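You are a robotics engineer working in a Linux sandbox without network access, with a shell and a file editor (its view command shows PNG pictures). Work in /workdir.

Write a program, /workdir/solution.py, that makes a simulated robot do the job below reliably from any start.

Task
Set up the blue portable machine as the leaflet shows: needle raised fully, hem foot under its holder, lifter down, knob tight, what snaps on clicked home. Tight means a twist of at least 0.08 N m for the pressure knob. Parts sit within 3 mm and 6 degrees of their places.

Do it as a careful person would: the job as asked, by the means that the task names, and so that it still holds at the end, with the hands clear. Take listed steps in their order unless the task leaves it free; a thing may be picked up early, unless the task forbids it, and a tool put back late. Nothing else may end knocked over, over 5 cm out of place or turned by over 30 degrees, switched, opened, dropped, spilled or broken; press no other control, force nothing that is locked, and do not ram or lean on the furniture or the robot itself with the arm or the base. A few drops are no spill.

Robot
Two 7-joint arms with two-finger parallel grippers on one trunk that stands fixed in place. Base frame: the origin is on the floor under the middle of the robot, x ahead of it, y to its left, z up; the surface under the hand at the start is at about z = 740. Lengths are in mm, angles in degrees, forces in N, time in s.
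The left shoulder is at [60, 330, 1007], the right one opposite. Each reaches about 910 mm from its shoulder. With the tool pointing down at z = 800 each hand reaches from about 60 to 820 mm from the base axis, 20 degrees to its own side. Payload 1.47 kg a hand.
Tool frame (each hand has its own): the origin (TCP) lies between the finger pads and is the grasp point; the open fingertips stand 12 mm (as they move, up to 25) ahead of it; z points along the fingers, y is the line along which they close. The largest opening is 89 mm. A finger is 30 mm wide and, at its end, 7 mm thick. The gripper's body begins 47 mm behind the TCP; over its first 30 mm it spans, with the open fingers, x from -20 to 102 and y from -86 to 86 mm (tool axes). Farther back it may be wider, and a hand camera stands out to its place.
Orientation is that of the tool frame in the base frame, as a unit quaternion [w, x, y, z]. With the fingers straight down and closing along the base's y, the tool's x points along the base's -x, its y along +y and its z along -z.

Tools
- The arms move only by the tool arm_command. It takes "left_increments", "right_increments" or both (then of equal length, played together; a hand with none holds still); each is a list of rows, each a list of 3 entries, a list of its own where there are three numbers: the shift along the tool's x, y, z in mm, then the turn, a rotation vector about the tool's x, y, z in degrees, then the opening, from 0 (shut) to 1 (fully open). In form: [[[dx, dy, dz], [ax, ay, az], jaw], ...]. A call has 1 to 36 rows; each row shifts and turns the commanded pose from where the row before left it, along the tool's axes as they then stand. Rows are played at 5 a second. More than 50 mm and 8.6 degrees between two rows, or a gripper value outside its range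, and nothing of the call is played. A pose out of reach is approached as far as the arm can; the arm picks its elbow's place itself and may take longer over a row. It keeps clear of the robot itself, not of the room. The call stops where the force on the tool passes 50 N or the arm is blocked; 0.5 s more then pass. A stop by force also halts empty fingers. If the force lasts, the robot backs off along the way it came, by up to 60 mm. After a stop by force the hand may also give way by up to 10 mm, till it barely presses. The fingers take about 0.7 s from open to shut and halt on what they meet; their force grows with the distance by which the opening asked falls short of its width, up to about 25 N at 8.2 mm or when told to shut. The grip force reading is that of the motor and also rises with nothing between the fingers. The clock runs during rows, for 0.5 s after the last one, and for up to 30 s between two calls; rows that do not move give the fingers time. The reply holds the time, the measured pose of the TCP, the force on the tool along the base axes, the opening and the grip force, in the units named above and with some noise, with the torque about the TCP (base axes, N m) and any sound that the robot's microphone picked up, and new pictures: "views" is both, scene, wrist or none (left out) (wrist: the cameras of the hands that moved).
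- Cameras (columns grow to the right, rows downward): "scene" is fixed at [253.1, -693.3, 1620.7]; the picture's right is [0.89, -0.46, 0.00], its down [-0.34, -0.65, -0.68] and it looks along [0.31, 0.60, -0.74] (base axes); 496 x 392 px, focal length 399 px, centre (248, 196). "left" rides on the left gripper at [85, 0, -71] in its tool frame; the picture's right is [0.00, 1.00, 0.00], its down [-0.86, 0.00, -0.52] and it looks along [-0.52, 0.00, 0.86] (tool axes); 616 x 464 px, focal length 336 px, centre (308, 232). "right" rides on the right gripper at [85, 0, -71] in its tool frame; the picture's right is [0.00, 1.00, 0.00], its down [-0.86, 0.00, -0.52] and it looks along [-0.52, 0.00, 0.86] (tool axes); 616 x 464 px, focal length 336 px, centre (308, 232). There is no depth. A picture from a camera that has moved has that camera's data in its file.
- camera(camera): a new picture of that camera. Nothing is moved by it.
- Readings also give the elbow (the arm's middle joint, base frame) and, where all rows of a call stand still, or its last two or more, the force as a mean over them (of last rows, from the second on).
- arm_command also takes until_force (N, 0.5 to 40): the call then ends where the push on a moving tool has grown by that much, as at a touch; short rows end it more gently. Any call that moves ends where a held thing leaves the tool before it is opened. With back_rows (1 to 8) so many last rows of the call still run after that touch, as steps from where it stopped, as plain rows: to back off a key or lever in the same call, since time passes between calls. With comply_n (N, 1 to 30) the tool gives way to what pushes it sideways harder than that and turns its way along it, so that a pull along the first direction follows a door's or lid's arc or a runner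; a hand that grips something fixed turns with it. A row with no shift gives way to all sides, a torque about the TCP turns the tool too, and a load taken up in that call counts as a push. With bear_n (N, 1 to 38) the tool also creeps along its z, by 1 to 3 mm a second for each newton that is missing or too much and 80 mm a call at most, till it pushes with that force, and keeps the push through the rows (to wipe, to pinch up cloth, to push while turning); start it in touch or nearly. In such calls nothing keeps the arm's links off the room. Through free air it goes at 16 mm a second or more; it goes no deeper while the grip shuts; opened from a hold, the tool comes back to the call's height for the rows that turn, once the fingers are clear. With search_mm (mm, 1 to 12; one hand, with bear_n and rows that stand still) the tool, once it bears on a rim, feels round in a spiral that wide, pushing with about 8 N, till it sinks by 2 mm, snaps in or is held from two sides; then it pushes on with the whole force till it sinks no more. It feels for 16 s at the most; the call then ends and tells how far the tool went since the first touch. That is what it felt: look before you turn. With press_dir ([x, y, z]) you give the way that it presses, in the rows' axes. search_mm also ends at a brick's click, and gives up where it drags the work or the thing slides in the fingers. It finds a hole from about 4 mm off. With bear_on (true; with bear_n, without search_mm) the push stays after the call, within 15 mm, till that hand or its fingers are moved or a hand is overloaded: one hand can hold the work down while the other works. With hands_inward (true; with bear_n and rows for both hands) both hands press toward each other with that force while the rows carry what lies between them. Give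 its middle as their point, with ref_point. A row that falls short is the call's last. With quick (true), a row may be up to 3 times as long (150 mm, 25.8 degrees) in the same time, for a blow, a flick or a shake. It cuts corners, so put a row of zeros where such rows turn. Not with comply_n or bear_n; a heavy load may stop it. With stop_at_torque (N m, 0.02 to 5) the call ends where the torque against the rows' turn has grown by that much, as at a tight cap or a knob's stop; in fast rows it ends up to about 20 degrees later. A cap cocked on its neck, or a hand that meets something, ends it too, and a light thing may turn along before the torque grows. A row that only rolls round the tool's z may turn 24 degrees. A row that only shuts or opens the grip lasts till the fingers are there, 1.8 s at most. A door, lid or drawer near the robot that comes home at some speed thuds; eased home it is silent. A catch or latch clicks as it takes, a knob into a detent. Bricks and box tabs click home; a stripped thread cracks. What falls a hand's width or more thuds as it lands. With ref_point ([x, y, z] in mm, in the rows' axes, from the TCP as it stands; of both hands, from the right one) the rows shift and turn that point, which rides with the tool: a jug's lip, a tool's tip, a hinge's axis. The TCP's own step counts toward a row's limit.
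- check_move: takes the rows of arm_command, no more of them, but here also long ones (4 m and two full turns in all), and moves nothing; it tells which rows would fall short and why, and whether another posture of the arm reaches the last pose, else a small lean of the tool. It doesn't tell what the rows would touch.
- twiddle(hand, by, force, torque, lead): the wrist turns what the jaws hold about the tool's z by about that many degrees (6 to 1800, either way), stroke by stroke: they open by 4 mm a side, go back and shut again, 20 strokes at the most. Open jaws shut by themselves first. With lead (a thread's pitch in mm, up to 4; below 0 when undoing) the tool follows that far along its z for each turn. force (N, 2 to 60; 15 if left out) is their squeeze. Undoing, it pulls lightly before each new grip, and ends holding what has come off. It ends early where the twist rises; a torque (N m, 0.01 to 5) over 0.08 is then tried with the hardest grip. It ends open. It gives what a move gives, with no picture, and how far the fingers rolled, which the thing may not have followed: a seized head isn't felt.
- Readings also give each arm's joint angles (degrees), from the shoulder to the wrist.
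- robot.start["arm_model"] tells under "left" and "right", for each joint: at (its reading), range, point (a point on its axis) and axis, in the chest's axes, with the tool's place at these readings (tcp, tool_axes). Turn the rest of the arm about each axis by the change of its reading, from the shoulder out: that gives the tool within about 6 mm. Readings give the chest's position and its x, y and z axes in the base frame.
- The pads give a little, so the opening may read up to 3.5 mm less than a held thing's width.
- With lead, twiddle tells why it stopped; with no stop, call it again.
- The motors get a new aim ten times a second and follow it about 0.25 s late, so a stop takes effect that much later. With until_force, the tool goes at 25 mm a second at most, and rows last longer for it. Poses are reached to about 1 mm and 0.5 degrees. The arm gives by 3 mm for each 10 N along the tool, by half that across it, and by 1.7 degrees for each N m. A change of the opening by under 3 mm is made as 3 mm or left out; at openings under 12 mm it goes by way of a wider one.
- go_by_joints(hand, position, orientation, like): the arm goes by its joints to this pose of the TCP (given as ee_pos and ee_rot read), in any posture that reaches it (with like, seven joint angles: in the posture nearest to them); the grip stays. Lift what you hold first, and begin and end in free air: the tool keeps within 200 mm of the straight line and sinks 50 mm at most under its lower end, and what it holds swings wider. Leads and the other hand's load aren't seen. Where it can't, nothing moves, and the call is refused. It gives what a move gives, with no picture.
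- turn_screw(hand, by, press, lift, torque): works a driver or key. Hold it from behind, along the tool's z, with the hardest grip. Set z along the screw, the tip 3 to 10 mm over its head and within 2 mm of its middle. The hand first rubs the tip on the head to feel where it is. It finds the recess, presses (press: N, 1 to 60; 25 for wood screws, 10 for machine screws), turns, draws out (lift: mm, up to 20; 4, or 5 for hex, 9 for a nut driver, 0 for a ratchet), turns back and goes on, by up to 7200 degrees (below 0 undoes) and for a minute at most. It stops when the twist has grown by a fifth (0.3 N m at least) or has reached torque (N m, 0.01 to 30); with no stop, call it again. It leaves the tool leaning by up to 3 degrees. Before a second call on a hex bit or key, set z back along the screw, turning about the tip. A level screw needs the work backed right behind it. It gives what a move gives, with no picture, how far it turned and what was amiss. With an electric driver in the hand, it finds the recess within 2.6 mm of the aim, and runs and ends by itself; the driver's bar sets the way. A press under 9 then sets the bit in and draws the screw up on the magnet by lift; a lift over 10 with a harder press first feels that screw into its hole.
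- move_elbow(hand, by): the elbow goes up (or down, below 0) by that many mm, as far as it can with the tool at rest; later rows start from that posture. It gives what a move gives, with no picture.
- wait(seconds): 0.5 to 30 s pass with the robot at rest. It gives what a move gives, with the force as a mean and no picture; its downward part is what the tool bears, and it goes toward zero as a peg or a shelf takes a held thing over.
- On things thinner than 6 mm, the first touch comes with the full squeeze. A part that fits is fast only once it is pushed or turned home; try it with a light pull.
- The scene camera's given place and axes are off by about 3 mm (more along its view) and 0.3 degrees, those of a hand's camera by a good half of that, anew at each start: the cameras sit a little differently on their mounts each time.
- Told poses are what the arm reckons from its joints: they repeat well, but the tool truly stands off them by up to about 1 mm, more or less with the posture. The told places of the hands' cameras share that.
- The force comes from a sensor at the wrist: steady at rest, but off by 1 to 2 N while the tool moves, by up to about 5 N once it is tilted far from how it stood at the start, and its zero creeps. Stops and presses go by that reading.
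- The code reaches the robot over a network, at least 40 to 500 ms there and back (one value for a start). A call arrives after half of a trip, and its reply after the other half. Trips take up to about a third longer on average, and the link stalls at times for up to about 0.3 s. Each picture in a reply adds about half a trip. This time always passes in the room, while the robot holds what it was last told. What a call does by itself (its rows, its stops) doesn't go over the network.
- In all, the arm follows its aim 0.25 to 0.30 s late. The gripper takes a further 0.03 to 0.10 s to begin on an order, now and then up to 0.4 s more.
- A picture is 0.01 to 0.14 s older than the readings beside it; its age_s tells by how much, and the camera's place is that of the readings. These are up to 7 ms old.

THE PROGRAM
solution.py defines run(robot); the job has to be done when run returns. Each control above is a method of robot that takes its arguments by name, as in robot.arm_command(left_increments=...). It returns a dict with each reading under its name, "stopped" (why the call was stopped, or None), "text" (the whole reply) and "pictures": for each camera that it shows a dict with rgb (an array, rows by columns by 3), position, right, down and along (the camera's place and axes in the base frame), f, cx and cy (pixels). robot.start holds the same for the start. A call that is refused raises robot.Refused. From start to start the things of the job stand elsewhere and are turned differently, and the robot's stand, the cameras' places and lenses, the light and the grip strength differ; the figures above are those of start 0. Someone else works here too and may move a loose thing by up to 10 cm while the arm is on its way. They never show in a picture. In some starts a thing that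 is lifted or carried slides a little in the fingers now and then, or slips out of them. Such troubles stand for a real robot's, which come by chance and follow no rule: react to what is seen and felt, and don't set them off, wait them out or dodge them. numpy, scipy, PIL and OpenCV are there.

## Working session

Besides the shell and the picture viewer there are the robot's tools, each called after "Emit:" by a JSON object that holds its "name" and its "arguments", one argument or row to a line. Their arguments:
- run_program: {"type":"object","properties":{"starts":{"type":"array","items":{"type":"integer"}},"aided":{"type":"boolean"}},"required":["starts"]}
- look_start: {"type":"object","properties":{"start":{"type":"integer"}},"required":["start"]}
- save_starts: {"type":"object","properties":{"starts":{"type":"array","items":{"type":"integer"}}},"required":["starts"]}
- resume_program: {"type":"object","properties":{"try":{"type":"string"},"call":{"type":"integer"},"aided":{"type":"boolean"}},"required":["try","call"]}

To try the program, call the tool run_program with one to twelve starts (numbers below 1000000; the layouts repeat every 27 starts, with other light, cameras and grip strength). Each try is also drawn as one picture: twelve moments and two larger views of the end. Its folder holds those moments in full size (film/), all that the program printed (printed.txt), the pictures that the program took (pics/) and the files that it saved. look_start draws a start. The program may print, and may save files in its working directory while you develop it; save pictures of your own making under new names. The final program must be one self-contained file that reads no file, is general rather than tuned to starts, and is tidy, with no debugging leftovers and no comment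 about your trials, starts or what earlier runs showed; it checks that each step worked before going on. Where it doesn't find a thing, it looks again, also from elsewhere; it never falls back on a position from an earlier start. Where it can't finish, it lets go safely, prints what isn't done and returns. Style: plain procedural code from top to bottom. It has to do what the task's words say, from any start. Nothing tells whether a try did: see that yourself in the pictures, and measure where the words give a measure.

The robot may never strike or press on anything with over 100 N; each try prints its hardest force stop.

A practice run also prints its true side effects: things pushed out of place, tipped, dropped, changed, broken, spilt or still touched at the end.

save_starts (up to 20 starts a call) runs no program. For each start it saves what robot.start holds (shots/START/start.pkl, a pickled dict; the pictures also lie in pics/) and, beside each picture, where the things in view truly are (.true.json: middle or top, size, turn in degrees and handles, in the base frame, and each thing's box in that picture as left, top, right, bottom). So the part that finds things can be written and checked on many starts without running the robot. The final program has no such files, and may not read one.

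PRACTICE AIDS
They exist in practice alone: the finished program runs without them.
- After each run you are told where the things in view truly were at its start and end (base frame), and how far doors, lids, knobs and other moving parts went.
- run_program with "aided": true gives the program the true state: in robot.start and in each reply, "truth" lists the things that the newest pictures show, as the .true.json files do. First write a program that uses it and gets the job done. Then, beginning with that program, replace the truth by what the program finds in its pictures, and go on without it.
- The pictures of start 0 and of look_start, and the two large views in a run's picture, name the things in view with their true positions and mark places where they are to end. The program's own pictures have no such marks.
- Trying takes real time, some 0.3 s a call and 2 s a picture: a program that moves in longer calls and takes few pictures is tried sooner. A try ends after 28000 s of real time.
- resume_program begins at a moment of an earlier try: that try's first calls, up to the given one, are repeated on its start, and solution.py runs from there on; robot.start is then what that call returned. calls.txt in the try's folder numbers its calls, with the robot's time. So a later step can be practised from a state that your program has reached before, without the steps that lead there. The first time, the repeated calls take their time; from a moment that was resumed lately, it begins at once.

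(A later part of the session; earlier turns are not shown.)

Emit:
{"name": "run_program", "arguments": {
  "starts": [1,2,10,4,6,18]
}}

```text
start 1: the program ran to its end; ended at 172 s after 111 calls; force stops 0; side effects: none; picture: runs/040_start1/film.png
truly, at the start (base frame, mm): bobbin case middle [570.0, 382.0, 750.0], turned -111.0 degrees; wound bobbin middle [535.0, 320.0, 750.0], turned -111.0 degrees; bed extension middle [405.0, 31.0, 765.0], turned -92.0 degrees; rolled hem foot middle [500.0, 410.0, 758.0], turned -111.0 degrees; spool felt middle [578.0, -271.0, 754.0], turned -107.0 degrees; cotton reel middle [698.0, -307.0, 765.0], turned -107.0 degrees; spool felt middle [559.0, -333.0, 754.0], turned -107.0 degrees; cotton reel middle [679.0, -369.0, 765.0], turned -107.0 degrees; hook cover middle [623.0, 440.0, 753.0], turned -96.0 degrees; unwound bobbin middle [479.0, 342.0, 750.0], turned -111.0 degrees; pressure knob middle [577.0, 285.0, 752.0], turned -111.0 degrees; spool post middle [755.0, -324.0, 784.0], turned -107.0 degrees; spool cap middle [637.0, -289.0, 751.0], turned -107.0 degrees; spool post middle [741.0, -372.0, 784.0], turned -107.0 degrees; spool cap middle [619.0, -351.0, 751.0], turned -107.0 degrees; foot lifter middle [611.0, 23.0, 890.0], turned to 0.1 degrees (shut 0.0, open 50.0)
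truly, at the end (base frame, mm): bed extension middle [405.0, 31.0, 765.0], turned -92.0 degrees; rolled hem foot middle [640.0, 86.0, 805.0], turned -90.0 degrees; spool felt middle [578.0, -271.0, 754.0], turned -107.0 degrees; cotton reel middle [698.0, -307.0, 765.0], turned -107.0 degrees; spool felt middle [559.0, -333.0, 754.0], turned -107.0 degrees; cotton reel middle [679.0, -369.0, 765.0], turned -107.0 degrees; hook cover middle [623.0, 440.0, 753.0], turned -96.0 degrees; pressure knob middle [577.0, 285.0, 752.0], turned -111.0 degrees; spool post middle [755.0, -324.0, 784.0], turned -107.0 degrees; spool cap middle [637.0, -289.0, 751.0], turned -107.0 degrees; spool post middle [741.0, -372.0, 784.0], turned -107.0 degrees; spool cap middle [619.0, -351.0, 751.0], turned -107.0 degrees; balance wheel middle [647.0, -189.0, 926.0], turned to 99.1 degrees (shut 0.0, open 200.0); hook parts tray middle [566.0, 345.0, 748.0], turned -111.0 degrees; foot holder middle [650.0, 85.0, 832.0], slid to 9.0 (shut 0.0, open 9.0); foot lifter middle [627.0, 23.0, 855.0], turned to 49.9 degrees (shut 0.0, open 50.0)
truly, parts that move: foot lifter turns from 0 (shut) to 50 (open) degrees: 0.1 at the start, 0.1 to 49.9 on the way, 49.9 at the end; balance wheel turns from 0 (shut) to 200 (open) degrees: -0 at the start, -0 to 99.1 on the way, 99.1 at the end; foot holder slides from 0 (shut) to 9 (open) mm: 0 at the start, 0 to 9 on the way, 9 at the end

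start 2: the program ran to its end; ended at 235 s after 146 calls; force stops 0; side effects: none; picture: runs/040_start2/film.png
truly, at the start (base frame, mm): bobbin case middle [539.0, 267.0, 750.0], turned -56.0 degrees; wound bobbin middle [569.0, 203.0, 750.0], turned -56.0 degrees; bed extension middle [396.0, -153.0, 765.0], turned 109.0 degrees; rolled hem foot middle [475.0, 225.0, 758.0], turned -56.0 degrees; spool felt middle [529.0, -337.0, 754.0], turned -94.0 degrees; cotton reel middle [654.0, -346.0, 765.0], turned -94.0 degrees; spool felt middle [525.0, -402.0, 754.0], turned -94.0 degrees; cotton reel middle [649.0, -411.0, 765.0], turned -94.0 degrees; hook cover middle [421.0, 286.0, 752.0], turned 68.0 degrees; unwound bobbin middle [520.0, 169.0, 750.0], turned -56.0 degrees; pressure knob middle [622.0, 218.0, 752.0], turned -56.0 degrees; spool post middle [714.0, -350.0, 784.0], turned -94.0 degrees; spool cap middle [591.0, -341.0, 751.0], turned -94.0 degrees; spool post middle [710.0, -400.0, 784.0], turned -94.0 degrees; spool cap middle [587.0, -406.0, 751.0], turned -94.0 degrees; foot lifter middle [611.0, -77.0, 890.0], turned to 0.1 degrees (shut 0.0, open 50.0)
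truly, at the end (base frame, mm): bed extension middle [396.0, -153.0, 765.0], turned 109.0 degrees; rolled hem foot middle [640.0, -15.0, 805.0], turned -90.0 degrees; spool felt middle [529.0, -337.0, 754.0], turned -94.0 degrees; cotton reel middle [654.0, -346.0, 765.0], turned -94.0 degrees; spool felt middle [525.0, -402.0, 754.0], turned -94.0 degrees; cotton reel middle [649.0, -411.0, 765.0], turned -94.0 degrees; spool post middle [714.0, -350.0, 784.0], turned -94.0 degrees; spool cap middle [591.0, -341.0, 751.0], turned -94.0 degrees; spool post middle [710.0, -400.0, 784.0], turned -94.0 degrees; spool cap middle [587.0, -406.0, 751.0], turned -94.0 degrees; balance wheel middle [647.0, -290.0, 926.0], turned to 98.1 degrees (shut 0.0, open 200.0); portable machine middle [626.0, -96.0, 866.0], turned -90.0 degrees; foot lifter middle [627.0, -77.0, 855.0], turned to 49.9 degrees (shut 0.0, open 50.0); hook parts tray middle [567.0, 243.0, 748.0], turned -56.0 degrees; spool parts tray middle [616.0, -388.0, 748.0], turned -94.0 degrees
truly, parts that move: foot lifter turns from 0 (shut) to 50 (open) degrees: 0.1 at the start, 0.1 to 49.9 on the way, 49.9 at the end; balance wheel turns from 0 (shut) to 200 (open) degrees: -0 at the start, -0 to 98.1 on the way, 98.1 at the end; foot holder slides from 0 (shut) to 9 (open) mm: 0 at the start, 0 to 0.1 on the way, 0.1 at the end

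start 10: the program ran to its end; ended at 748 s after 332 calls; force stops 0; side effects: none; picture: runs/040_start10/film.png
truly, at the start (base frame, mm): bobbin case middle [549.0, 313.0, 750.0], turned -83.0 degrees; wound bobbin middle [547.0, 243.0, 750.0], turned -83.0 degrees; bed extension middle [427.0, -97.0, 765.0], turned -177.0 degrees; rolled hem foot middle [473.0, 305.0, 758.0], turned -83.0 degrees; spool felt middle [586.0, -315.0, 754.0], turned -105.0 degrees; cotton reel middle [706.0, -348.0, 765.0], turned -105.0 degrees; spool felt middle [569.0, -377.0, 754.0], turned -105.0 degrees; cotton reel middle [689.0, -410.0, 765.0], turned -105.0 degrees; hook cover middle [827.0, 82.0, 746.0], turned -67.0 degrees; unwound bobbin middle [488.0, 235.0, 750.0], turned -83.0 degrees; pressure knob middle [601.0, 232.0, 752.0], turned -83.0 degrees; spool post middle [764.0, -364.0, 784.0], turned -105.0 degrees; spool cap middle [646.0, -331.0, 751.0], turned -105.0 degrees; spool post middle [751.0, -412.0, 784.0], turned -105.0 degrees; spool cap middle [628.0, -394.0, 751.0], turned -105.0 degrees; foot lifter middle [611.0, -27.0, 890.0], turned to 0.1 degrees (shut 0.0, open 50.0)
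truly, at the end (base frame, mm): bobbin case middle [549.0, 313.0, 750.0], turned -83.0 degrees; wound bobbin middle [547.0, 243.0, 750.0], turned -83.0 degrees; bed extension middle [427.0, -97.0, 765.0], turned -177.0 degrees; rolled hem foot middle [624.0, 36.0, 805.0], turned -92.0 degrees; spool felt middle [586.0, -315.0, 754.0], turned -105.0 degrees; cotton reel middle [706.0, -348.0, 765.0], turned -105.0 degrees; spool felt middle [569.0, -377.0, 754.0], turned -105.0 degrees; cotton reel middle [689.0, -410.0, 765.0], turned -105.0 degrees; hook cover middle [827.0, 82.0, 746.0], turned -67.0 degrees; unwound bobbin middle [488.0, 235.0, 750.0], turned -83.0 degrees; pressure knob middle [601.0, 232.0, 752.0], turned -83.0 degrees; spool post middle [764.0, -364.0, 784.0], turned -105.0 degrees; spool cap middle [646.0, -331.0, 751.0], turned -105.0 degrees; spool post middle [751.0, -412.0, 784.0], turned -105.0 degrees; spool cap middle [628.0, -394.0, 751.0], turned -105.0 degrees; balance wheel middle [648.0, -240.0, 926.0], turned to 98.4 degrees (shut 0.0, open 200.0)
truly, parts that move: foot lifter turns from 0 (shut) to 50 (open) degrees: 0.1 at the start, 0.1 to 49.9 on the way, 49.9 at the end; balance wheel turns from 0 (shut) to 200 (open) degrees: -0 at the start, -0 to 98.4 on the way, 98.4 at the end; foot holder slides from 0 (shut) to 9 (open) mm: 0.1 at the start, 0.1 to 0.1 on the way, 0.1 at the end
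Trying again: the foot lay askew under its holder
Trying again: the hem foot is not to be seen
Not done: hem foot the hem foot is not where it was seen

start 4: the program ran to its end; ended at 246 s after 170 calls; force stops 0; side effects: none; picture: runs/040_start4/film.png
truly, at the start (base frame, mm): bobbin case middle [595.0, 290.0, 750.0], turned -90.0 degrees; wound bobbin middle [585.0, 220.0, 750.0], turned -90.0 degrees; bed extension middle [432.0, 64.0, 765.0], turned 171.0 degrees; rolled hem foot middle [519.0, 291.0, 758.0], turned -90.0 degrees; spool felt middle [510.0, -363.0, 754.0], turned -99.0 degrees; cotton reel middle [634.0, -383.0, 765.0], turned -99.0 degrees; spool felt middle [500.0, -427.0, 754.0], turned -99.0 degrees; cotton reel middle [624.0, -447.0, 765.0], turned -99.0 degrees; hook cover middle [317.0, 171.0, 746.0], turned 162.0 degrees; unwound bobbin middle [525.0, 220.0, 750.0], turned -90.0 degrees; pressure knob middle [637.0, 203.0, 752.0], turned -90.0 degrees; spool post middle [693.0, -392.0, 784.0], turned -99.0 degrees; spool cap middle [572.0, -373.0, 751.0], turned -99.0 degrees; spool post middle [685.0, -442.0, 784.0], turned -99.0 degrees; spool cap middle [561.0, -437.0, 751.0], turned -99.0 degrees; foot lifter middle [611.0, -27.0, 890.0], turned to 0.1 degrees (shut 0.0, open 50.0)
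truly, at the end (base frame, mm): bobbin case middle [595.0, 290.0, 750.0], turned -90.0 degrees; wound bobbin middle [585.0, 220.0, 750.0], turned -90.0 degrees; bed extension middle [439.0, 66.0, 765.0], turned 170.0 degrees; rolled hem foot middle [639.0, 36.0, 805.0], turned -92.0 degrees; spool felt middle [510.0, -363.0, 754.0], turned -99.0 degrees; cotton reel middle [634.0, -383.0, 765.0], turned -99.0 degrees; spool felt middle [500.0, -427.0, 754.0], turned -99.0 degrees; cotton reel middle [624.0, -447.0, 765.0], turned -99.0 degrees; hook cover middle [593.0, 35.0, 804.0], turned -90.0 degrees; pressure knob middle [637.0, 203.0, 752.0], turned -90.0 degrees; spool post middle [693.0, -392.0, 784.0], turned -99.0 degrees; spool cap middle [572.0, -373.0, 751.0], turned -99.0 degrees; spool post middle [685.0, -442.0, 784.0], turned -99.0 degrees; spool cap middle [561.0, -437.0, 751.0], turned -99.0 degrees; balance wheel middle [648.0, -239.0, 926.0], turned to 99.2 degrees (shut 0.0, open 200.0); portable machine middle [626.0, -46.0, 866.0], turned -90.0 degrees
truly, parts that move: foot lifter turns from 0 (shut) to 50 (open) degrees: 0.1 at the start, 0.1 to 49.9 on the way, 49.9 at the end; balance wheel turns from 0 (shut) to 200 (open) degrees: -0 at the start, -0 to 99.2 on the way, 99.2 at the end; needle rod slides from -1 (shut) to 21 (open) mm: -0 at the start, -0 to 20 on the way, 20 at the end; foot holder slides from 0 (shut) to 9 (open) mm: 0.1 at the start, 0.1 to 0.1 on the way, 0.1 at the end

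start 6: the program ran to its end; ended at 356 s after 227 calls; force stops 0; side effects: none; picture: runs/040_start6/film.png
truly, at the start (base frame, mm): bobbin case middle [564.0, 325.0, 750.0], turned -82.0 degrees; wound bobbin middle [564.0, 255.0, 750.0], turned -82.0 degrees; bed extension middle [426.0, -125.0, 765.0], turned 164.0 degrees; rolled hem foot middle [489.0, 316.0, 758.0], turned -82.0 degrees; spool felt middle [442.0, -397.0, 754.0], turned -70.0 degrees; cotton reel middle [559.0, -353.0, 765.0], turned -70.0 degrees; spool felt middle [465.0, -458.0, 754.0], turned -70.0 degrees; cotton reel middle [582.0, -414.0, 765.0], turned -70.0 degrees; hook cover middle [421.0, 35.0, 746.0], turned 2.0 degrees; unwound bobbin middle [504.0, 246.0, 750.0], turned -82.0 degrees; pressure knob middle [618.0, 245.0, 752.0], turned -82.0 degrees; spool post middle [616.0, -332.0, 784.0], turned -70.0 degrees; spool cap middle [500.0, -375.0, 751.0], turned -70.0 degrees; spool post middle [633.0, -379.0, 784.0], turned -70.0 degrees; spool cap middle [523.0, -436.0, 751.0], turned -70.0 degrees; foot lifter middle [611.0, -27.0, 890.0], turned to 0.1 degrees (shut 0.0, open 50.0)
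truly, at the end (base frame, mm): bobbin case middle [564.0, 325.0, 750.0], turned -82.0 degrees; wound bobbin middle [564.0, 255.0, 750.0], turned -82.0 degrees; bed extension middle [426.0, -125.0, 765.0], turned 164.0 degrees; rolled hem foot middle [639.0, 36.0, 805.0], turned -88.0 degrees; spool felt middle [442.0, -397.0, 754.0], turned -70.0 degrees; cotton reel middle [559.0, -353.0, 765.0], turned -70.0 degrees; spool felt middle [465.0, -458.0, 754.0], turned -70.0 degrees; cotton reel middle [582.0, -414.0, 765.0], turned -70.0 degrees; hook cover middle [593.0, 35.0, 804.0], turned -90.0 degrees; unwound bobbin middle [504.0, 246.0, 750.0], turned -82.0 degrees; pressure knob middle [618.0, 245.0, 752.0], turned -82.0 degrees; spool post middle [616.0, -332.0, 784.0], turned -70.0 degrees; spool cap middle [500.0, -375.0, 751.0], turned -70.0 degrees; spool post middle [633.0, -379.0, 784.0], turned -70.0 degrees; spool cap middle [523.0, -436.0, 751.0], turned -70.0 degrees; balance wheel middle [647.0, -239.0, 926.0], turned to 98.4 degrees (shut 0.0, open 200.0)
truly, parts that move: foot lifter turns from 0 (shut) to 50 (open) degrees: 0.1 at the start, 0.1 to 49.9 on the way, 49.9 at the end; balance wheel turns from 0 (shut) to 200 (open) degrees: -0 at the start, -0 to 98.5 on the way, 98.4 at the end; needle rod slides from -1 (shut) to 21 (open) mm: -0 at the start, -0 to 20 on the way, 20 at the end; foot holder slides from 0 (shut) to 9 (open) mm: 0 at the start, 0 to 0.2 on the way, 0.1 at the end
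Trying again: the foot lay askew under its holder

start 18: the program ran to its end; ended at 360 s after 222 calls; force stops 0; side effects: none; picture: runs/040_start18/film.png
truly, at the start (base frame, mm): bobbin case middle [661.0, 230.0, 750.0], turned -89.0 degrees; wound bobbin middle [652.0, 160.0, 750.0], turned -89.0 degrees; bed extension middle [508.0, -218.0, 765.0], turned -119.0 degrees; rolled hem foot middle [585.0, 231.0, 758.0], turned -89.0 degrees; spool felt middle [626.0, -394.0, 754.0], turned -75.0 degrees; cotton reel middle [746.0, -362.0, 765.0], turned -75.0 degrees; spool felt middle [642.0, -457.0, 754.0], turned -75.0 degrees; cotton reel middle [763.0, -425.0, 765.0], turned -75.0 degrees; hook cover middle [595.0, 351.0, 746.0], turned -165.0 degrees; unwound bobbin middle [592.0, 160.0, 750.0], turned -89.0 degrees; pressure knob middle [704.0, 144.0, 752.0], turned -89.0 degrees; spool post middle [805.0, -347.0, 784.0], turned -75.0 degrees; spool cap middle [686.0, -378.0, 751.0], turned -75.0 degrees; spool post middle [817.0, -396.0, 784.0], turned -75.0 degrees; spool cap middle [702.0, -441.0, 751.0], turned -75.0 degrees; foot lifter middle [661.0, -76.0, 890.0], turned to 0.1 degrees (shut 0.0, open 50.0)
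truly, at the end (base frame, mm): wound bobbin middle [652.0, 160.0, 750.0], turned -89.0 degrees; bed extension middle [508.0, -218.0, 765.0], turned -119.0 degrees; rolled hem foot middle [689.0, -14.0, 805.0], turned -91.0 degrees; spool felt middle [626.0, -394.0, 754.0], turned -75.0 degrees; cotton reel middle [746.0, -362.0, 765.0], turned -75.0 degrees; spool felt middle [642.0, -457.0, 754.0], turned -75.0 degrees; cotton reel middle [763.0, -425.0, 765.0], turned -75.0 degrees; hook cover middle [643.0, -15.0, 804.0], turned -90.0 degrees; pressure knob middle [704.0, 144.0, 752.0], turned -89.0 degrees; spool post middle [805.0, -347.0, 784.0], turned -75.0 degrees; spool cap middle [686.0, -378.0, 751.0], turned -75.0 degrees; spool post middle [817.0, -396.0, 784.0], turned -75.0 degrees; spool cap middle [702.0, -441.0, 751.0], turned -75.0 degrees; balance wheel middle [698.0, -289.0, 926.0], turned to 100.5 degrees (shut 0.0, open 200.0); portable machine middle [676.0, -96.0, 866.0], turned -90.0 degrees; foot lifter middle [677.0, -77.0, 855.0], turned to 49.9 degrees (shut 0.0, open 50.0)
truly, parts that move: foot lifter turns from 0 (shut) to 50 (open) degrees: 0.1 at the start, 0.1 to 49.9 on the way, 49.9 at the end; balance wheel turns from 0 (shut) to 200 (open) degrees: -0 at the start, -0 to 100.5 on the way, 100.5 at the end; needle rod slides from -1 (shut) to 21 (open) mm: -0 at the start, -0 to -0 on the way, -0 at the end; foot holder slides from 0 (shut) to 9 (open) mm: 0 at the start, 0 to 0.1 on the way, 0.1 at the end
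Trying again: stopped in row 6 (right hand): the arm was blocked (forearm on something outside); the commanded pose is now the measured one
```

```bash
cd /workdir; for s in 1 2 10 4 6 18; do echo "== $s"; grep -E "foot offset|!!|begin_at the hem|bear_n=3|^lifter" runs/040_start$s/log.txt | cut -c1-80; done
```

```text
== 1
begin_at the hem foot 0.5s ('left', 'cost 285', 'head -19 lean 68', [34.0, 9.0, 
foot offset [1.  2.5 0.  0.  0.  2. ]
  #89 t137 l [607.2  83.6 823.6] F [1.  1.8 3.2] tz 0.04 w 0.0 bear_n=3 
foot offset [-1.5 -1.   0.   0.   0.   2. ]
lifter 50.4
== 2
begin_at the hem foot 0.6s ('right', 'cost 95', 'head 33 lean 69', [31.0, 34.0, 
foot offset [ 0. -4.  0.  0.  0. -2.]
  #89 t133 r [608.5 -14.4 823.7] F [ 0.9 -0.5  2.2] tz -0.01 w 0.0 bear_n=3 
foot offset [-1.5 -2.   0.   0.   0.   2. ]
  #100 t152 r [607.1 -16.2 823.3] F [-0.5 -1.2  3.2] tz -0.01 w 0.0 bear_n=3 
foot offset [-2.5 -2.   0.   0.   0.   2. ]
  #110 t170 r [607.3 -15.  823.2] F [-0.7 -0.4  3.1] tz -0.00 w 0.0 bear_n=3 
foot offset [-3. -2.  0.  0.  0.  2.]
  #121 t189 r [606.8 -14.9 823.4] F [-1.1 -0.9  3. ] tz -0.02 w 0.0 bear_n=3 
foot offset [-1.5 -0.5  0.   0.   0.   0. ]
lifter 50.142857142857146
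== 10
begin_at the hem foot 0.5s ('right', 'cost 72', 'head 7 lean 68', [80.0, 52.0, -
foot offset [-4.5 -0.5  0.   0.   0.   0. ]
  #92 t171 r [607.8  36.  823.1] F [-1.1  0.7  2.8] tz -0.04 w 0.0 bear_n=3 
foot offset [-5.  -0.5  0.   0.   0.   2. ]
  #107 t199 r [608.6  35.6 822.9] F [-0.9  0.1  2.3] tz -0.04 w 0.0 bear_n=3 
foot offset [-3.5  0.5  0.   0.   0.   0. ]
  #121 t226 r [608.3  35.8 822.6] F [-0.7  0.1  2.5] tz -0.05 w 0.0 bear_n=3 
foot offset [-4.   0.5  0.   0.   0.   0. ]
  #134 t252 r [607.7  36.4 823. ] F [-1.7  0.5  3.4] tz -0.05 w 0.0 bear_n=3 
foot offset [-4.5  0.   0.   0.   0.   0. ]
  #150 t284 r [562.8  36.  817.7] F [2.7 0.7 3.9] tz -0.06 w 0.0 bear_n=3 
!! Trying again: the foot lay askew under its holder
!! Trying again: the hem foot is not to be seen
begin_at the hem foot 0.5s ('left', 'cost 605', 'head 0 lean 44', [-6.0, 9.0, 39
!! Not done: hem foot the hem foot is not where it was seen
lifter 50.4
== 4
begin_at the hem foot 0.4s ('right', 'cost 115', 'head 0 lean 67', [81.0, 58.0, 
foot offset [-4. -2.  0.  0.  0.  4.]
  #131 t186 r [608.7  34.9 823.2] F [-0.5  0.2  3.1] tz -0.03 w 0.0 bear_n=3 
foot offset [-3. -1.  0.  0.  0.  2.]
  #142 t203 r [605.4  38.3 822.3] F [-1.2  0.6  3.3] tz -0.03 w 0.0 bear_n=3 
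foot offset [ 1.  0.  0.  0.  0. -2.]
lifter 49.0
== 6
begin_at the hem foot 0.4s ('right', 'cost 140', 'head 8 lean 66', [86.0, 54.0, 
foot offset [ -4.    1.5   0.    0.    0.  -18. ]
  #162 t247 r [563.6  40.1 820.1] F [ 2.2 -0.9  3. ] tz -0.06 w 0.0 bear_n=3 
!! Trying again: the foot lay askew under its holder
begin_at the hem foot 0.3s ('left', 'cost 177', 'head -15 lean 66', [40.0, 34.0,
foot offset [-1.5 -0.5  0.   0.   0.   0. ]
lifter 52.8
== 18
begin_at the hem foot 0.7s ('right', 'cost 126', 'head 1 lean 67', [86.0, 55.0, 
foot offset [-0.5  3.   0.   0.   0.   0. ]
!! Trying again: stopped in row 6 (right hand): the arm was blocked (forearm on 
foot offset [-0.5  3.   0.   0.   0.   0. ]
  #193 t304 r [658.4 -13.3 823. ] F [-0.3  1.4  2.9] tz 0.03 w 0.0 bear_n=3 hard
foot offset [-2.   0.5  0.   0.   0.  -2. ]
lifter 50.666666666666664
```

```bash
cd /workdir && ls src && wc -l src/*.py && cat build.py && ls
```

```text
a_base.py
b_arm.py
c_edges.py
d_move.py
e_world.py
f_camera.py
g_parts.py
h_find.py
i_look.py
j_grip.py
k_place.py
l_controls.py
m_job.py
   84 src/a_base.py
  143 src/b_arm.py
  104 src/c_edges.py
  331 src/d_move.py
   42 src/e_world.py
   71 src/f_camera.py
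   65 src/g_parts.py
  213 src/h_find.py
  135 src/i_look.py
  221 src/j_grip.py
  298 src/k_place.py
   86 src/l_controls.py
  104 src/m_job.py
 1897 total
import glob,sys
src=''.join(open(f).read() for f in sorted(glob.glob('/workdir/src/[a-y]_*.py')))
for f in sys.argv[1:]: src+=open(f).read()
open('/workdir/solution.py','w').write(src)
compile(src,'s','exec')
aik.py
aik_body.py
build.py
calib.py
chk.py
dev.py
dv.py
e1.py
e2.py
e3.py
fing.py
fitl.py
g4.py
geo.py
kin.py
lay.py
lg.py
lib0.py
mm.py
mont.py
mont2.py
mt.py
pics
pl.py
rs.py
runs
shots
sm.py
solution.py
src
start0
t1.py
tmp
x1.py
x10.py
x11.py
x12.py
x2.py
x3.py
x4.py
x5.py
x6.py
x7.py
x8.py
x9.py
xlib.py
```

```bash
cd /workdir && cat src/k_place.py
```

```text
# ---------------------------------------------------------------- putting parts in place

def seat_way(step, T):
    """The poses from which the tool looks at a seat, stands over it, and is at it."""
    above = shifted(T, step['rise'] * Z)
    return [shifted(above, step['up'] * Z - step['back'] * ahead(T)), above, T]


def seat_options(step, hand, grip):
    seat, options = S['machine'] @ step['seat'] @ flat(0, step['slide'], 0), []
    straight = bearing(hand, seat[:3, 3]) - yaw_of(seat)
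    for yaw in straight + np.arange(-60, 61, 10) if step['free'] else [0]:
        T = seat @ flat(0, 0, 0, yaw) @ grip['G']
        way = seat_way(step, T) + [swung(T, seat[:3, 3], Z, a) for a in step['swings']]
        options.append(dict(hand=hand, way=way, width=grip['width'] + 7, yaw=yaw, cost=0.4 * abs(yaw - straight) * step['free']))
    return options


def line_up(hand, step):
    """Bring the held part near its seat and measure both in one picture; gives the part's pose when it is there."""
    plan = begin_at(seat_options(step, hand, S[hand]['held']), 'the place of the ' + step['name'], False)
    find_marks(measure_held(hand, look(hand)), step['seat'][:3, 3])
    step.update(plan=plan, grip=S[hand]['held']['grip'], clicks=S['clicks'])
    return S['machine'] @ step['seat'] @ flat(0, step['slide'], 0, plan['yaw'])


def height_over(hand, P):
    """How high the held part is over the pose P."""
    return (here(hand) @ inv(S[hand]['held']['G']))[2, 3] - P[2, 3]


def push_home(hand, T, direction, force):
    """Push along a direction with this force, going no farther beyond T than the arm gives under it."""
    feel(hand, shifted(here(hand), ((T[:3, 3] - here(hand)[:3, 3]) @ direction + 3 + 0.5 * force) * direction), force, step=1.5)


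def gauge(hand, step, P):
    """Learn by touch how low the held part hangs, by standing it on the machine's top before its seat P."""
    held, start = S[hand]['held'], here(hand)
    spot = shifted(P, (TOP - step['seat'][2, 3]) * Z - 21 * S['machine'][:3, 0])
    T = spot @ held['G']
    go(hand, shifted(T, (start[2, 3] - T[2, 3]) * Z))
    if feel(hand, shifted(T, -(sunk(held) + 2) * Z), 3, step=2):
        held['G'] = shifted(held['G'], height_over(hand, spot) * Z)
    go(hand, shifted(spot @ held['G'], step['rise'] * Z), shifted(P @ held['G'], step['rise'] * Z), step=8)


def silent(step):
    """Whether a part that snaps on has not done so yet."""
    return step['snaps'] and S['clicks'] == step['clicks']


def put_on(hand, step):
    """Lower the held part to its seat, feeling for the way in if it lands on a rim; push it home and leave it there."""
    P, held = line_up(hand, step), S[hand]['held']
    go(hand, shifted(P @ held['G'], step['rise'] * Z), rest=1)
    measure_held(hand, look(hand))
    if step['topples'] and (sunk(held) > 2.5 or S['setbacks']):
        gauge(hand, step, P)
    T = P @ held['G']
    go(hand, shifted(T, step['rise'] * Z), step=8)
    if not feel(hand, shifted(T, (step['entry'] + 3) * Z), 6):
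        settle(hand, shifted(T, (step['entry'] + 3) * Z))
    S['placed'] = [(step['kind'], step['seat'] @ flat(0, step['slide'], 0))]
    for tries_left in (2, 1, 0):
        feel(hand, shifted(here(hand), (-step['past'] - sunk(held) - height_over(hand, P)) * Z), 6)
        if height_over(hand, P) < step['stuck'] or (step['snaps'] and not silent(step)):
            break
        if not tries_left:
            raise Trouble('the %s does not go in' % step['name'])
        feel_round(hand)
    for k, force in enumerate(step['push']):
        if not k or silent(step):
            push_home(hand, shifted(T, -sunk(held) * Z), -Z, force)
    if step['topples'] and silent(step):
        raise Trouble('the %s does not click' % step['name'])
    let_go(hand, step['rise'] - height_over(hand, P) + sunk(held))
    go(hand, seat_way(step, T)[0])


def look_at_seat(step):
    """Gives the hand that left a part at its seat, and its picture of that place."""
    hand = step['plan']['hand']
    options = [o for o in seat_options(step, hand, step['grip']) if abs(o['yaw'] - step['plan']['yaw']) < 6]
    begin_at(options, 'the place of the ' + step['name'], False)
    if S[hand]['jaw'] < step['grip']['width']:
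        jaws(hand, WIDEST)
    return hand, masked(look(hand), S['machine'], BODY[:int(step['seat'][2, 3] < 100)])


def inspect(step):
    """Look at a part that was left at its seat; gives the hand that did, and the part's pose in the seat's frame."""
    hand, pic = look_at_seat(step)
    kind, seat = step['kind'], S['machine'] @ step['seat']
    spread = (1, 1.5, 2, 1, 1, 0.01 if kind in ROUND else 3)
    guesses = {(0, 0), (0, min(step['stuck'], 11) / 2), (0, min(step['stuck'], 11)), (step['slide'] / 2, 0), (step['slide'], 0)}
    fits = [fit_part([pic], PARTS[kind], seat @ flat(0, y, z), spread, (6, 4, 2.5, 1.5)) for y, z in guesses]
    Q, share = max(fits, key=lambda fit: fit[1] - 0.02 * abs(fit[0][2, 3] - seat[2, 3]))
    if share < 0.4:
        S['placed'] = []
        raise Moved('the %s does not show in its place' % step['name'])
    if apart(seat, Q) > 1.5:
        with contextlib.suppress(Moved):
            find_marks(masked(pic, Q, PARTS[kind]['boxes']), step['seat'][:3, 3])
    S['placed'] = [(kind, inv(S['machine']) @ Q)]
    return hand, inv(S['machine'] @ step['seat']) @ Q


def note_fitted(step, D):
    """Accept a part whose pose in its seat's frame is D, if that is near enough."""
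    if np.linalg.norm(D[:2, 3]) > 2.8 or abs(D[2, 3]) > 3.5 or (step['kind'] not in ROUND and abs(yaw_of(D)) > 5):
        raise Moved('the %s is not quite in its place' % step['name'])
    S['fitted'].append((step['kind'], step['seat'] @ flat(D[0, 3], D[1, 3], 0)))
    S['placed'] = []


def press_on(hand, step, force):
    """Press with the fingertips on the part at its seat."""
    gap, height = step['press']
    way = seat_way(step, corner_at(at(S['machine'] @ step['seat'], (0, 0, height - 1)), here(hand)[:3, :3], gap))
    S[hand]['jaw'], S[hand]['way'] = gap, way
    go(hand, way[0], way[1], step=12)
    feel(hand, way[2], 5, step=5)
    push_home(hand, way[2], -Z, force)
    go(hand, way[1], step=8)
    S[hand]['jaw'] = step['grip']['width'] + 7
    go(hand, seat_way(step, S['machine'] @ step['seat'] @ flat(0, 0, 0, step['plan']['yaw']) @ step['grip']['G'])[0])


def see_home(step):
    """Check a part at its seat, and press on it if it stands high or has not clicked as it should."""
    hand, D = inspect(step)
    for force in (28, 36):
        if step['press'] and (silent(step) or D[2, 3] > 3) and np.linalg.norm(D[:2, 3]) < 4:
            press_on(hand, step, force if step['snaps'] else 10)
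            hand, D = inspect(step)
    if silent(step):
        raise Trouble('the %s does not click' % step['name'])
    note_fitted(step, D)


def wrench(hand):
    """Force and torque on the tool, in its own axes."""
    return np.array([S[hand]['force'], S[hand]['torque']]) @ here(hand)[:3, :3]


def twist_on(hand, centre, idle):
    """The twist about the upright through centre that resists a clockwise turn; idle is the wrench of the open hand."""
    force, torque = (wrench(hand) - idle) @ here(hand)[:3, :3].T
    return (torque + np.cross(here(hand)[:3, 3] - centre, force) / 1000)[2]


def tighten(step):
    """Turn the knob on its stud, stroke by stroke, till two strokes in a row find it tight."""
    hand, D = inspect(step)
    half, width = step['swings'][0], step['grip']['width']
    P = S['machine'] @ step['seat'] @ flat(0, 0, 0, step['plan']['yaw'])
    middle, centre, high = P @ step['grip']['G'], P[:3, 3], np.clip(D[2, 3], 2, 8)
    way, angle, tight = seat_way(step, middle), 0, 0

    def arc_to(end):
        return [shifted(swung(middle, centre, Z, a), high * Z) for a in np.linspace(angle, end, int(abs(end - angle) / 8) + 2)[1:]]

    S[hand]['jaw'] = width + 8
    go(hand, way[1], step=12)
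    if feel(hand, shifted(middle, high * Z), 6):
        raise Trouble('the fingers met something on their way to the knob')
    for _ in range(45):
        go(hand, *arc_to(half), degrees=8.5, rest=2)
        angle, idle = half, wrench(hand)
        if abs(jaws(hand, 0) - width) > 4:
            raise Trouble('the knob is not between the fingers')
        held_back = glide(hand, *arc_to(-half), degrees=8.5, stop_at_torque=0.13)['stopped']
        for _ in range(5 if held_back else 0):
            glide(hand, swung(here(hand), centre, Z, -2), rest=3)
            if twist_on(hand, centre, idle) > 0.15:
                break
        tight = tight + 1 if held_back and twist_on(hand, centre, idle) > 0.12 else 0
        angle = wrap(yaw_of(here(hand) @ inv(middle)))
        high = max(2, high - (half - angle) / 450)
        jaws(hand, width + 8)
        if tight == 2:
            break
    lift(hand, step['rise'] - high, step=8)
    go(hand, way[1], way[0])
    if tight < 2:
        raise Trouble('the knob does not get tight')
    note_fitted(step, inspect(step)[1])


def push_along(step):
    """Push the extension along its rail with the side of the left fingers till it is flush with the bed."""
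    _, D = inspect(step)
    for force in (5, 8):
        if D[1, 3] < 1.5:
            break
        M, options = S['machine'], []
        side, left = at(M @ step['seat'], (10, 28.5, 16)), M[:3, 1]
        for lean in (0, 15, 30):
            for tilt in (20, 30, 40):
                T = corner_at(side, M[:3, :3] @ turn(X, -tilt) @ aim(0, lean), 0)
                clear = shifted(T, (D[1, 3] + 20) * left)
                options.append(dict(hand='left', way=[shifted(clear, 70 * Z), clear], T=T, width=0, cost=lean + abs(tilt - 30)))
        plan = begin_at(options, 'the side of the extension', False)
        jaws('left', 0)
        go('left', plan['way'][1], step=12)
        feel('left', plan['T'], force, step=2)
        go('left', *plan['way'][::-1], step=12)
        _, D = inspect(step)
    note_fitted(step, D)


def before_holder(hand, step, G):
    """Go to where the tool waits before the holder."""
    seat = S['machine'] @ step['seat']
    S[hand]['way'] = [here(hand), shifted(seat @ G, 7 * Z - 32 * seat[:3, 0])]
    go(hand, S[hand]['way'][1], rest=1)


def reach_under(hand, T):
    """Slide the fingers along the needle plate to T, under the machine's head; at a touch, come back a little and get into line."""
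    forward = S['machine'][:3, 0]
    go(hand, shifted(T, -12 * forward), step=8, rest=2)
    if feel(hand, T, 3, step=1.5):
        short = (T[:3, 3] - here(hand)[:3, 3]) @ forward
        if short > 3.5:
            raise Trouble('something is in the way under the holder')
        T = shifted(T, -(short + 0.7) * forward)
        glide(hand, T, rest=1)
    settle(hand, T, forward)


def slip_under(hand, step):
    """Slide the foot under its holder, toe to the front and heel raised so that the fingers clear the thumb screw, and leave it there."""
    line_up(hand, step)
    held, forward = S[hand]['held'], S['machine'][:3, 0]
    before_holder(hand, step, held['G'])
    find_marks(measure_held(hand, look(hand)), step['seat'][:3, 3])
    fingertips = at(held['G'], (-15, 0, tip_depth(held['width'])))
    S['placed'] = [('foot', step['seat'])]
    reach_under(hand, S['machine'] @ step['seat'] @ pose((-0.2, 0, max(2.4, 1.8 - fingertips[2])), turn(Y, -7)) @ held['G'])
    jaws(hand, held['width'] + 5)
    S[hand]['held'] = None
    go(hand, shifted(here(hand), 3 * Z - 3 * forward), shifted(here(hand), 4 * Z - 15 * forward), S[hand]['way'][1], step=5)
    go(hand, S[hand]['way'][0])


def foot_offset(pic, seat):
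    """The foot's pose in its seat's frame, sought on a grid by its outline, its two dark bars and its tone, warmer than the plate's."""
    plate = at(seat, [(x, y, 0) for x in range(6, 17, 2) for y in (-24, -20, -16, 16, 20, 24)])
    warm = np.clip((pic['tone'][..., 0] - np.median(sample(pic['tone'], project(pic, plate))[:, 0])) / 0.05, 0, 1)
    rim = outline([(x, y, 1.2) for x, y in FOOT_OUTLINE], 2)
    inner, core, outer = (rim[:, :3] + s * np.cross(Z, rim[:, 3:]) for s in (0.9, 2.5, -1.2))
    shifts = np.array([(x, y, 0) for x in np.arange(-14, 10.1, 0.5) for y in np.arange(-9, 9.1, 0.5)])
    moves, found = (shifts @ seat[:3, :3].T)[:, None], []
    for yaw in range(-30, 31, 2):
        P = seat @ flat(0, 0, 0, yaw)
        inside, outside = (sample(warm, project(pic, at(P, p) + moves)).mean(1) for p in (np.vstack([inner, core]), outer))
        bar, before, behind = (sample(pic['tone'], project(pic, at(P, FOOT_BARS + d * X) + moves))[..., 2] for d in (0, -1.8, 1.8))
        score = edge_support(pic, placed(P, PARTS['foot']['edges']) + np.dstack([moves, 0 * moves]), 0.7)
        score += inside - outside + 0.4 * np.tanh((before + behind) / 2 - bar).mean(1) - 0.004 * abs(yaw)
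        found.append((score.max(), (inside - outside)[score.argmax()], flat(*shifts[score.argmax()], yaw)))
    _, contrast, D = max(found, key=lambda f: f[0])
    if contrast < 0.39:
        S['placed'] = []
        raise Trouble('the foot does not show in its place')
    return D


def drag_foot(hand, step, D, shift):
    """Bear with the shut fingertips on the front of the foot, which lies at D, clear of the needle, and draw it along by shift."""
    seat = S['machine'] @ step['seat']
    G = corner_at(at(D, (-9.5 - max(0, D[0, 3]), 0.5, 0)), aim(0, 82), 0)
    S[hand]['jaw'] = 0
    before_holder(hand, step, G)
    reach_under(hand, shifted(seat @ G, 7.5 * Z))
    feel(hand, shifted(here(hand), -8.5 * Z), 3, step=1.5)
    T = here(hand)
    glide(hand, T, T, shifted(T, seat[:3, :3] @ (shift + 0.4 * unit(shift))), step=3, rest=2, bear_n=3, press_dir=(-Z @ T[:3, :3]).tolist())
    glide(hand, shifted(here(hand), 9 * Z), step=3, rest=1)
    go(hand, shifted(here(hand), -15 * seat[:3, 0]), S[hand]['way'][0], step=10)


def set_straight(step):
    """Check the foot under its holder and draw it to its place while it lies off; if that does not help, draw it out to take it anew."""
    for tries_left in range(4, -1, -1):
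        hand, pic = look_at_seat(step)
        find_marks(masked(pic, S['machine'] @ step['seat'], [(-24, 24, -11, 11, 0, 5)]), step['seat'][:3, 3], 0.25)
        D = foot_offset(pic, S['machine'] @ step['seat'])
        if abs(yaw_of(D)) > 7:
            break
        if abs(D[0, 3] + 0.2) < 1.9 and abs(D[1, 3]) < 1.2:
            return note_fitted(step, flat(*D[:3, 3]))
        if tries_left:
            drag_foot(hand, step, D, -D[:3, 3])
    drag_foot(hand, step, D, -(46 + D[0, 3]) * X)
    S.update(placed=[], lost=BED * Z)
    raise Trouble('the foot lay askew under its holder')
```

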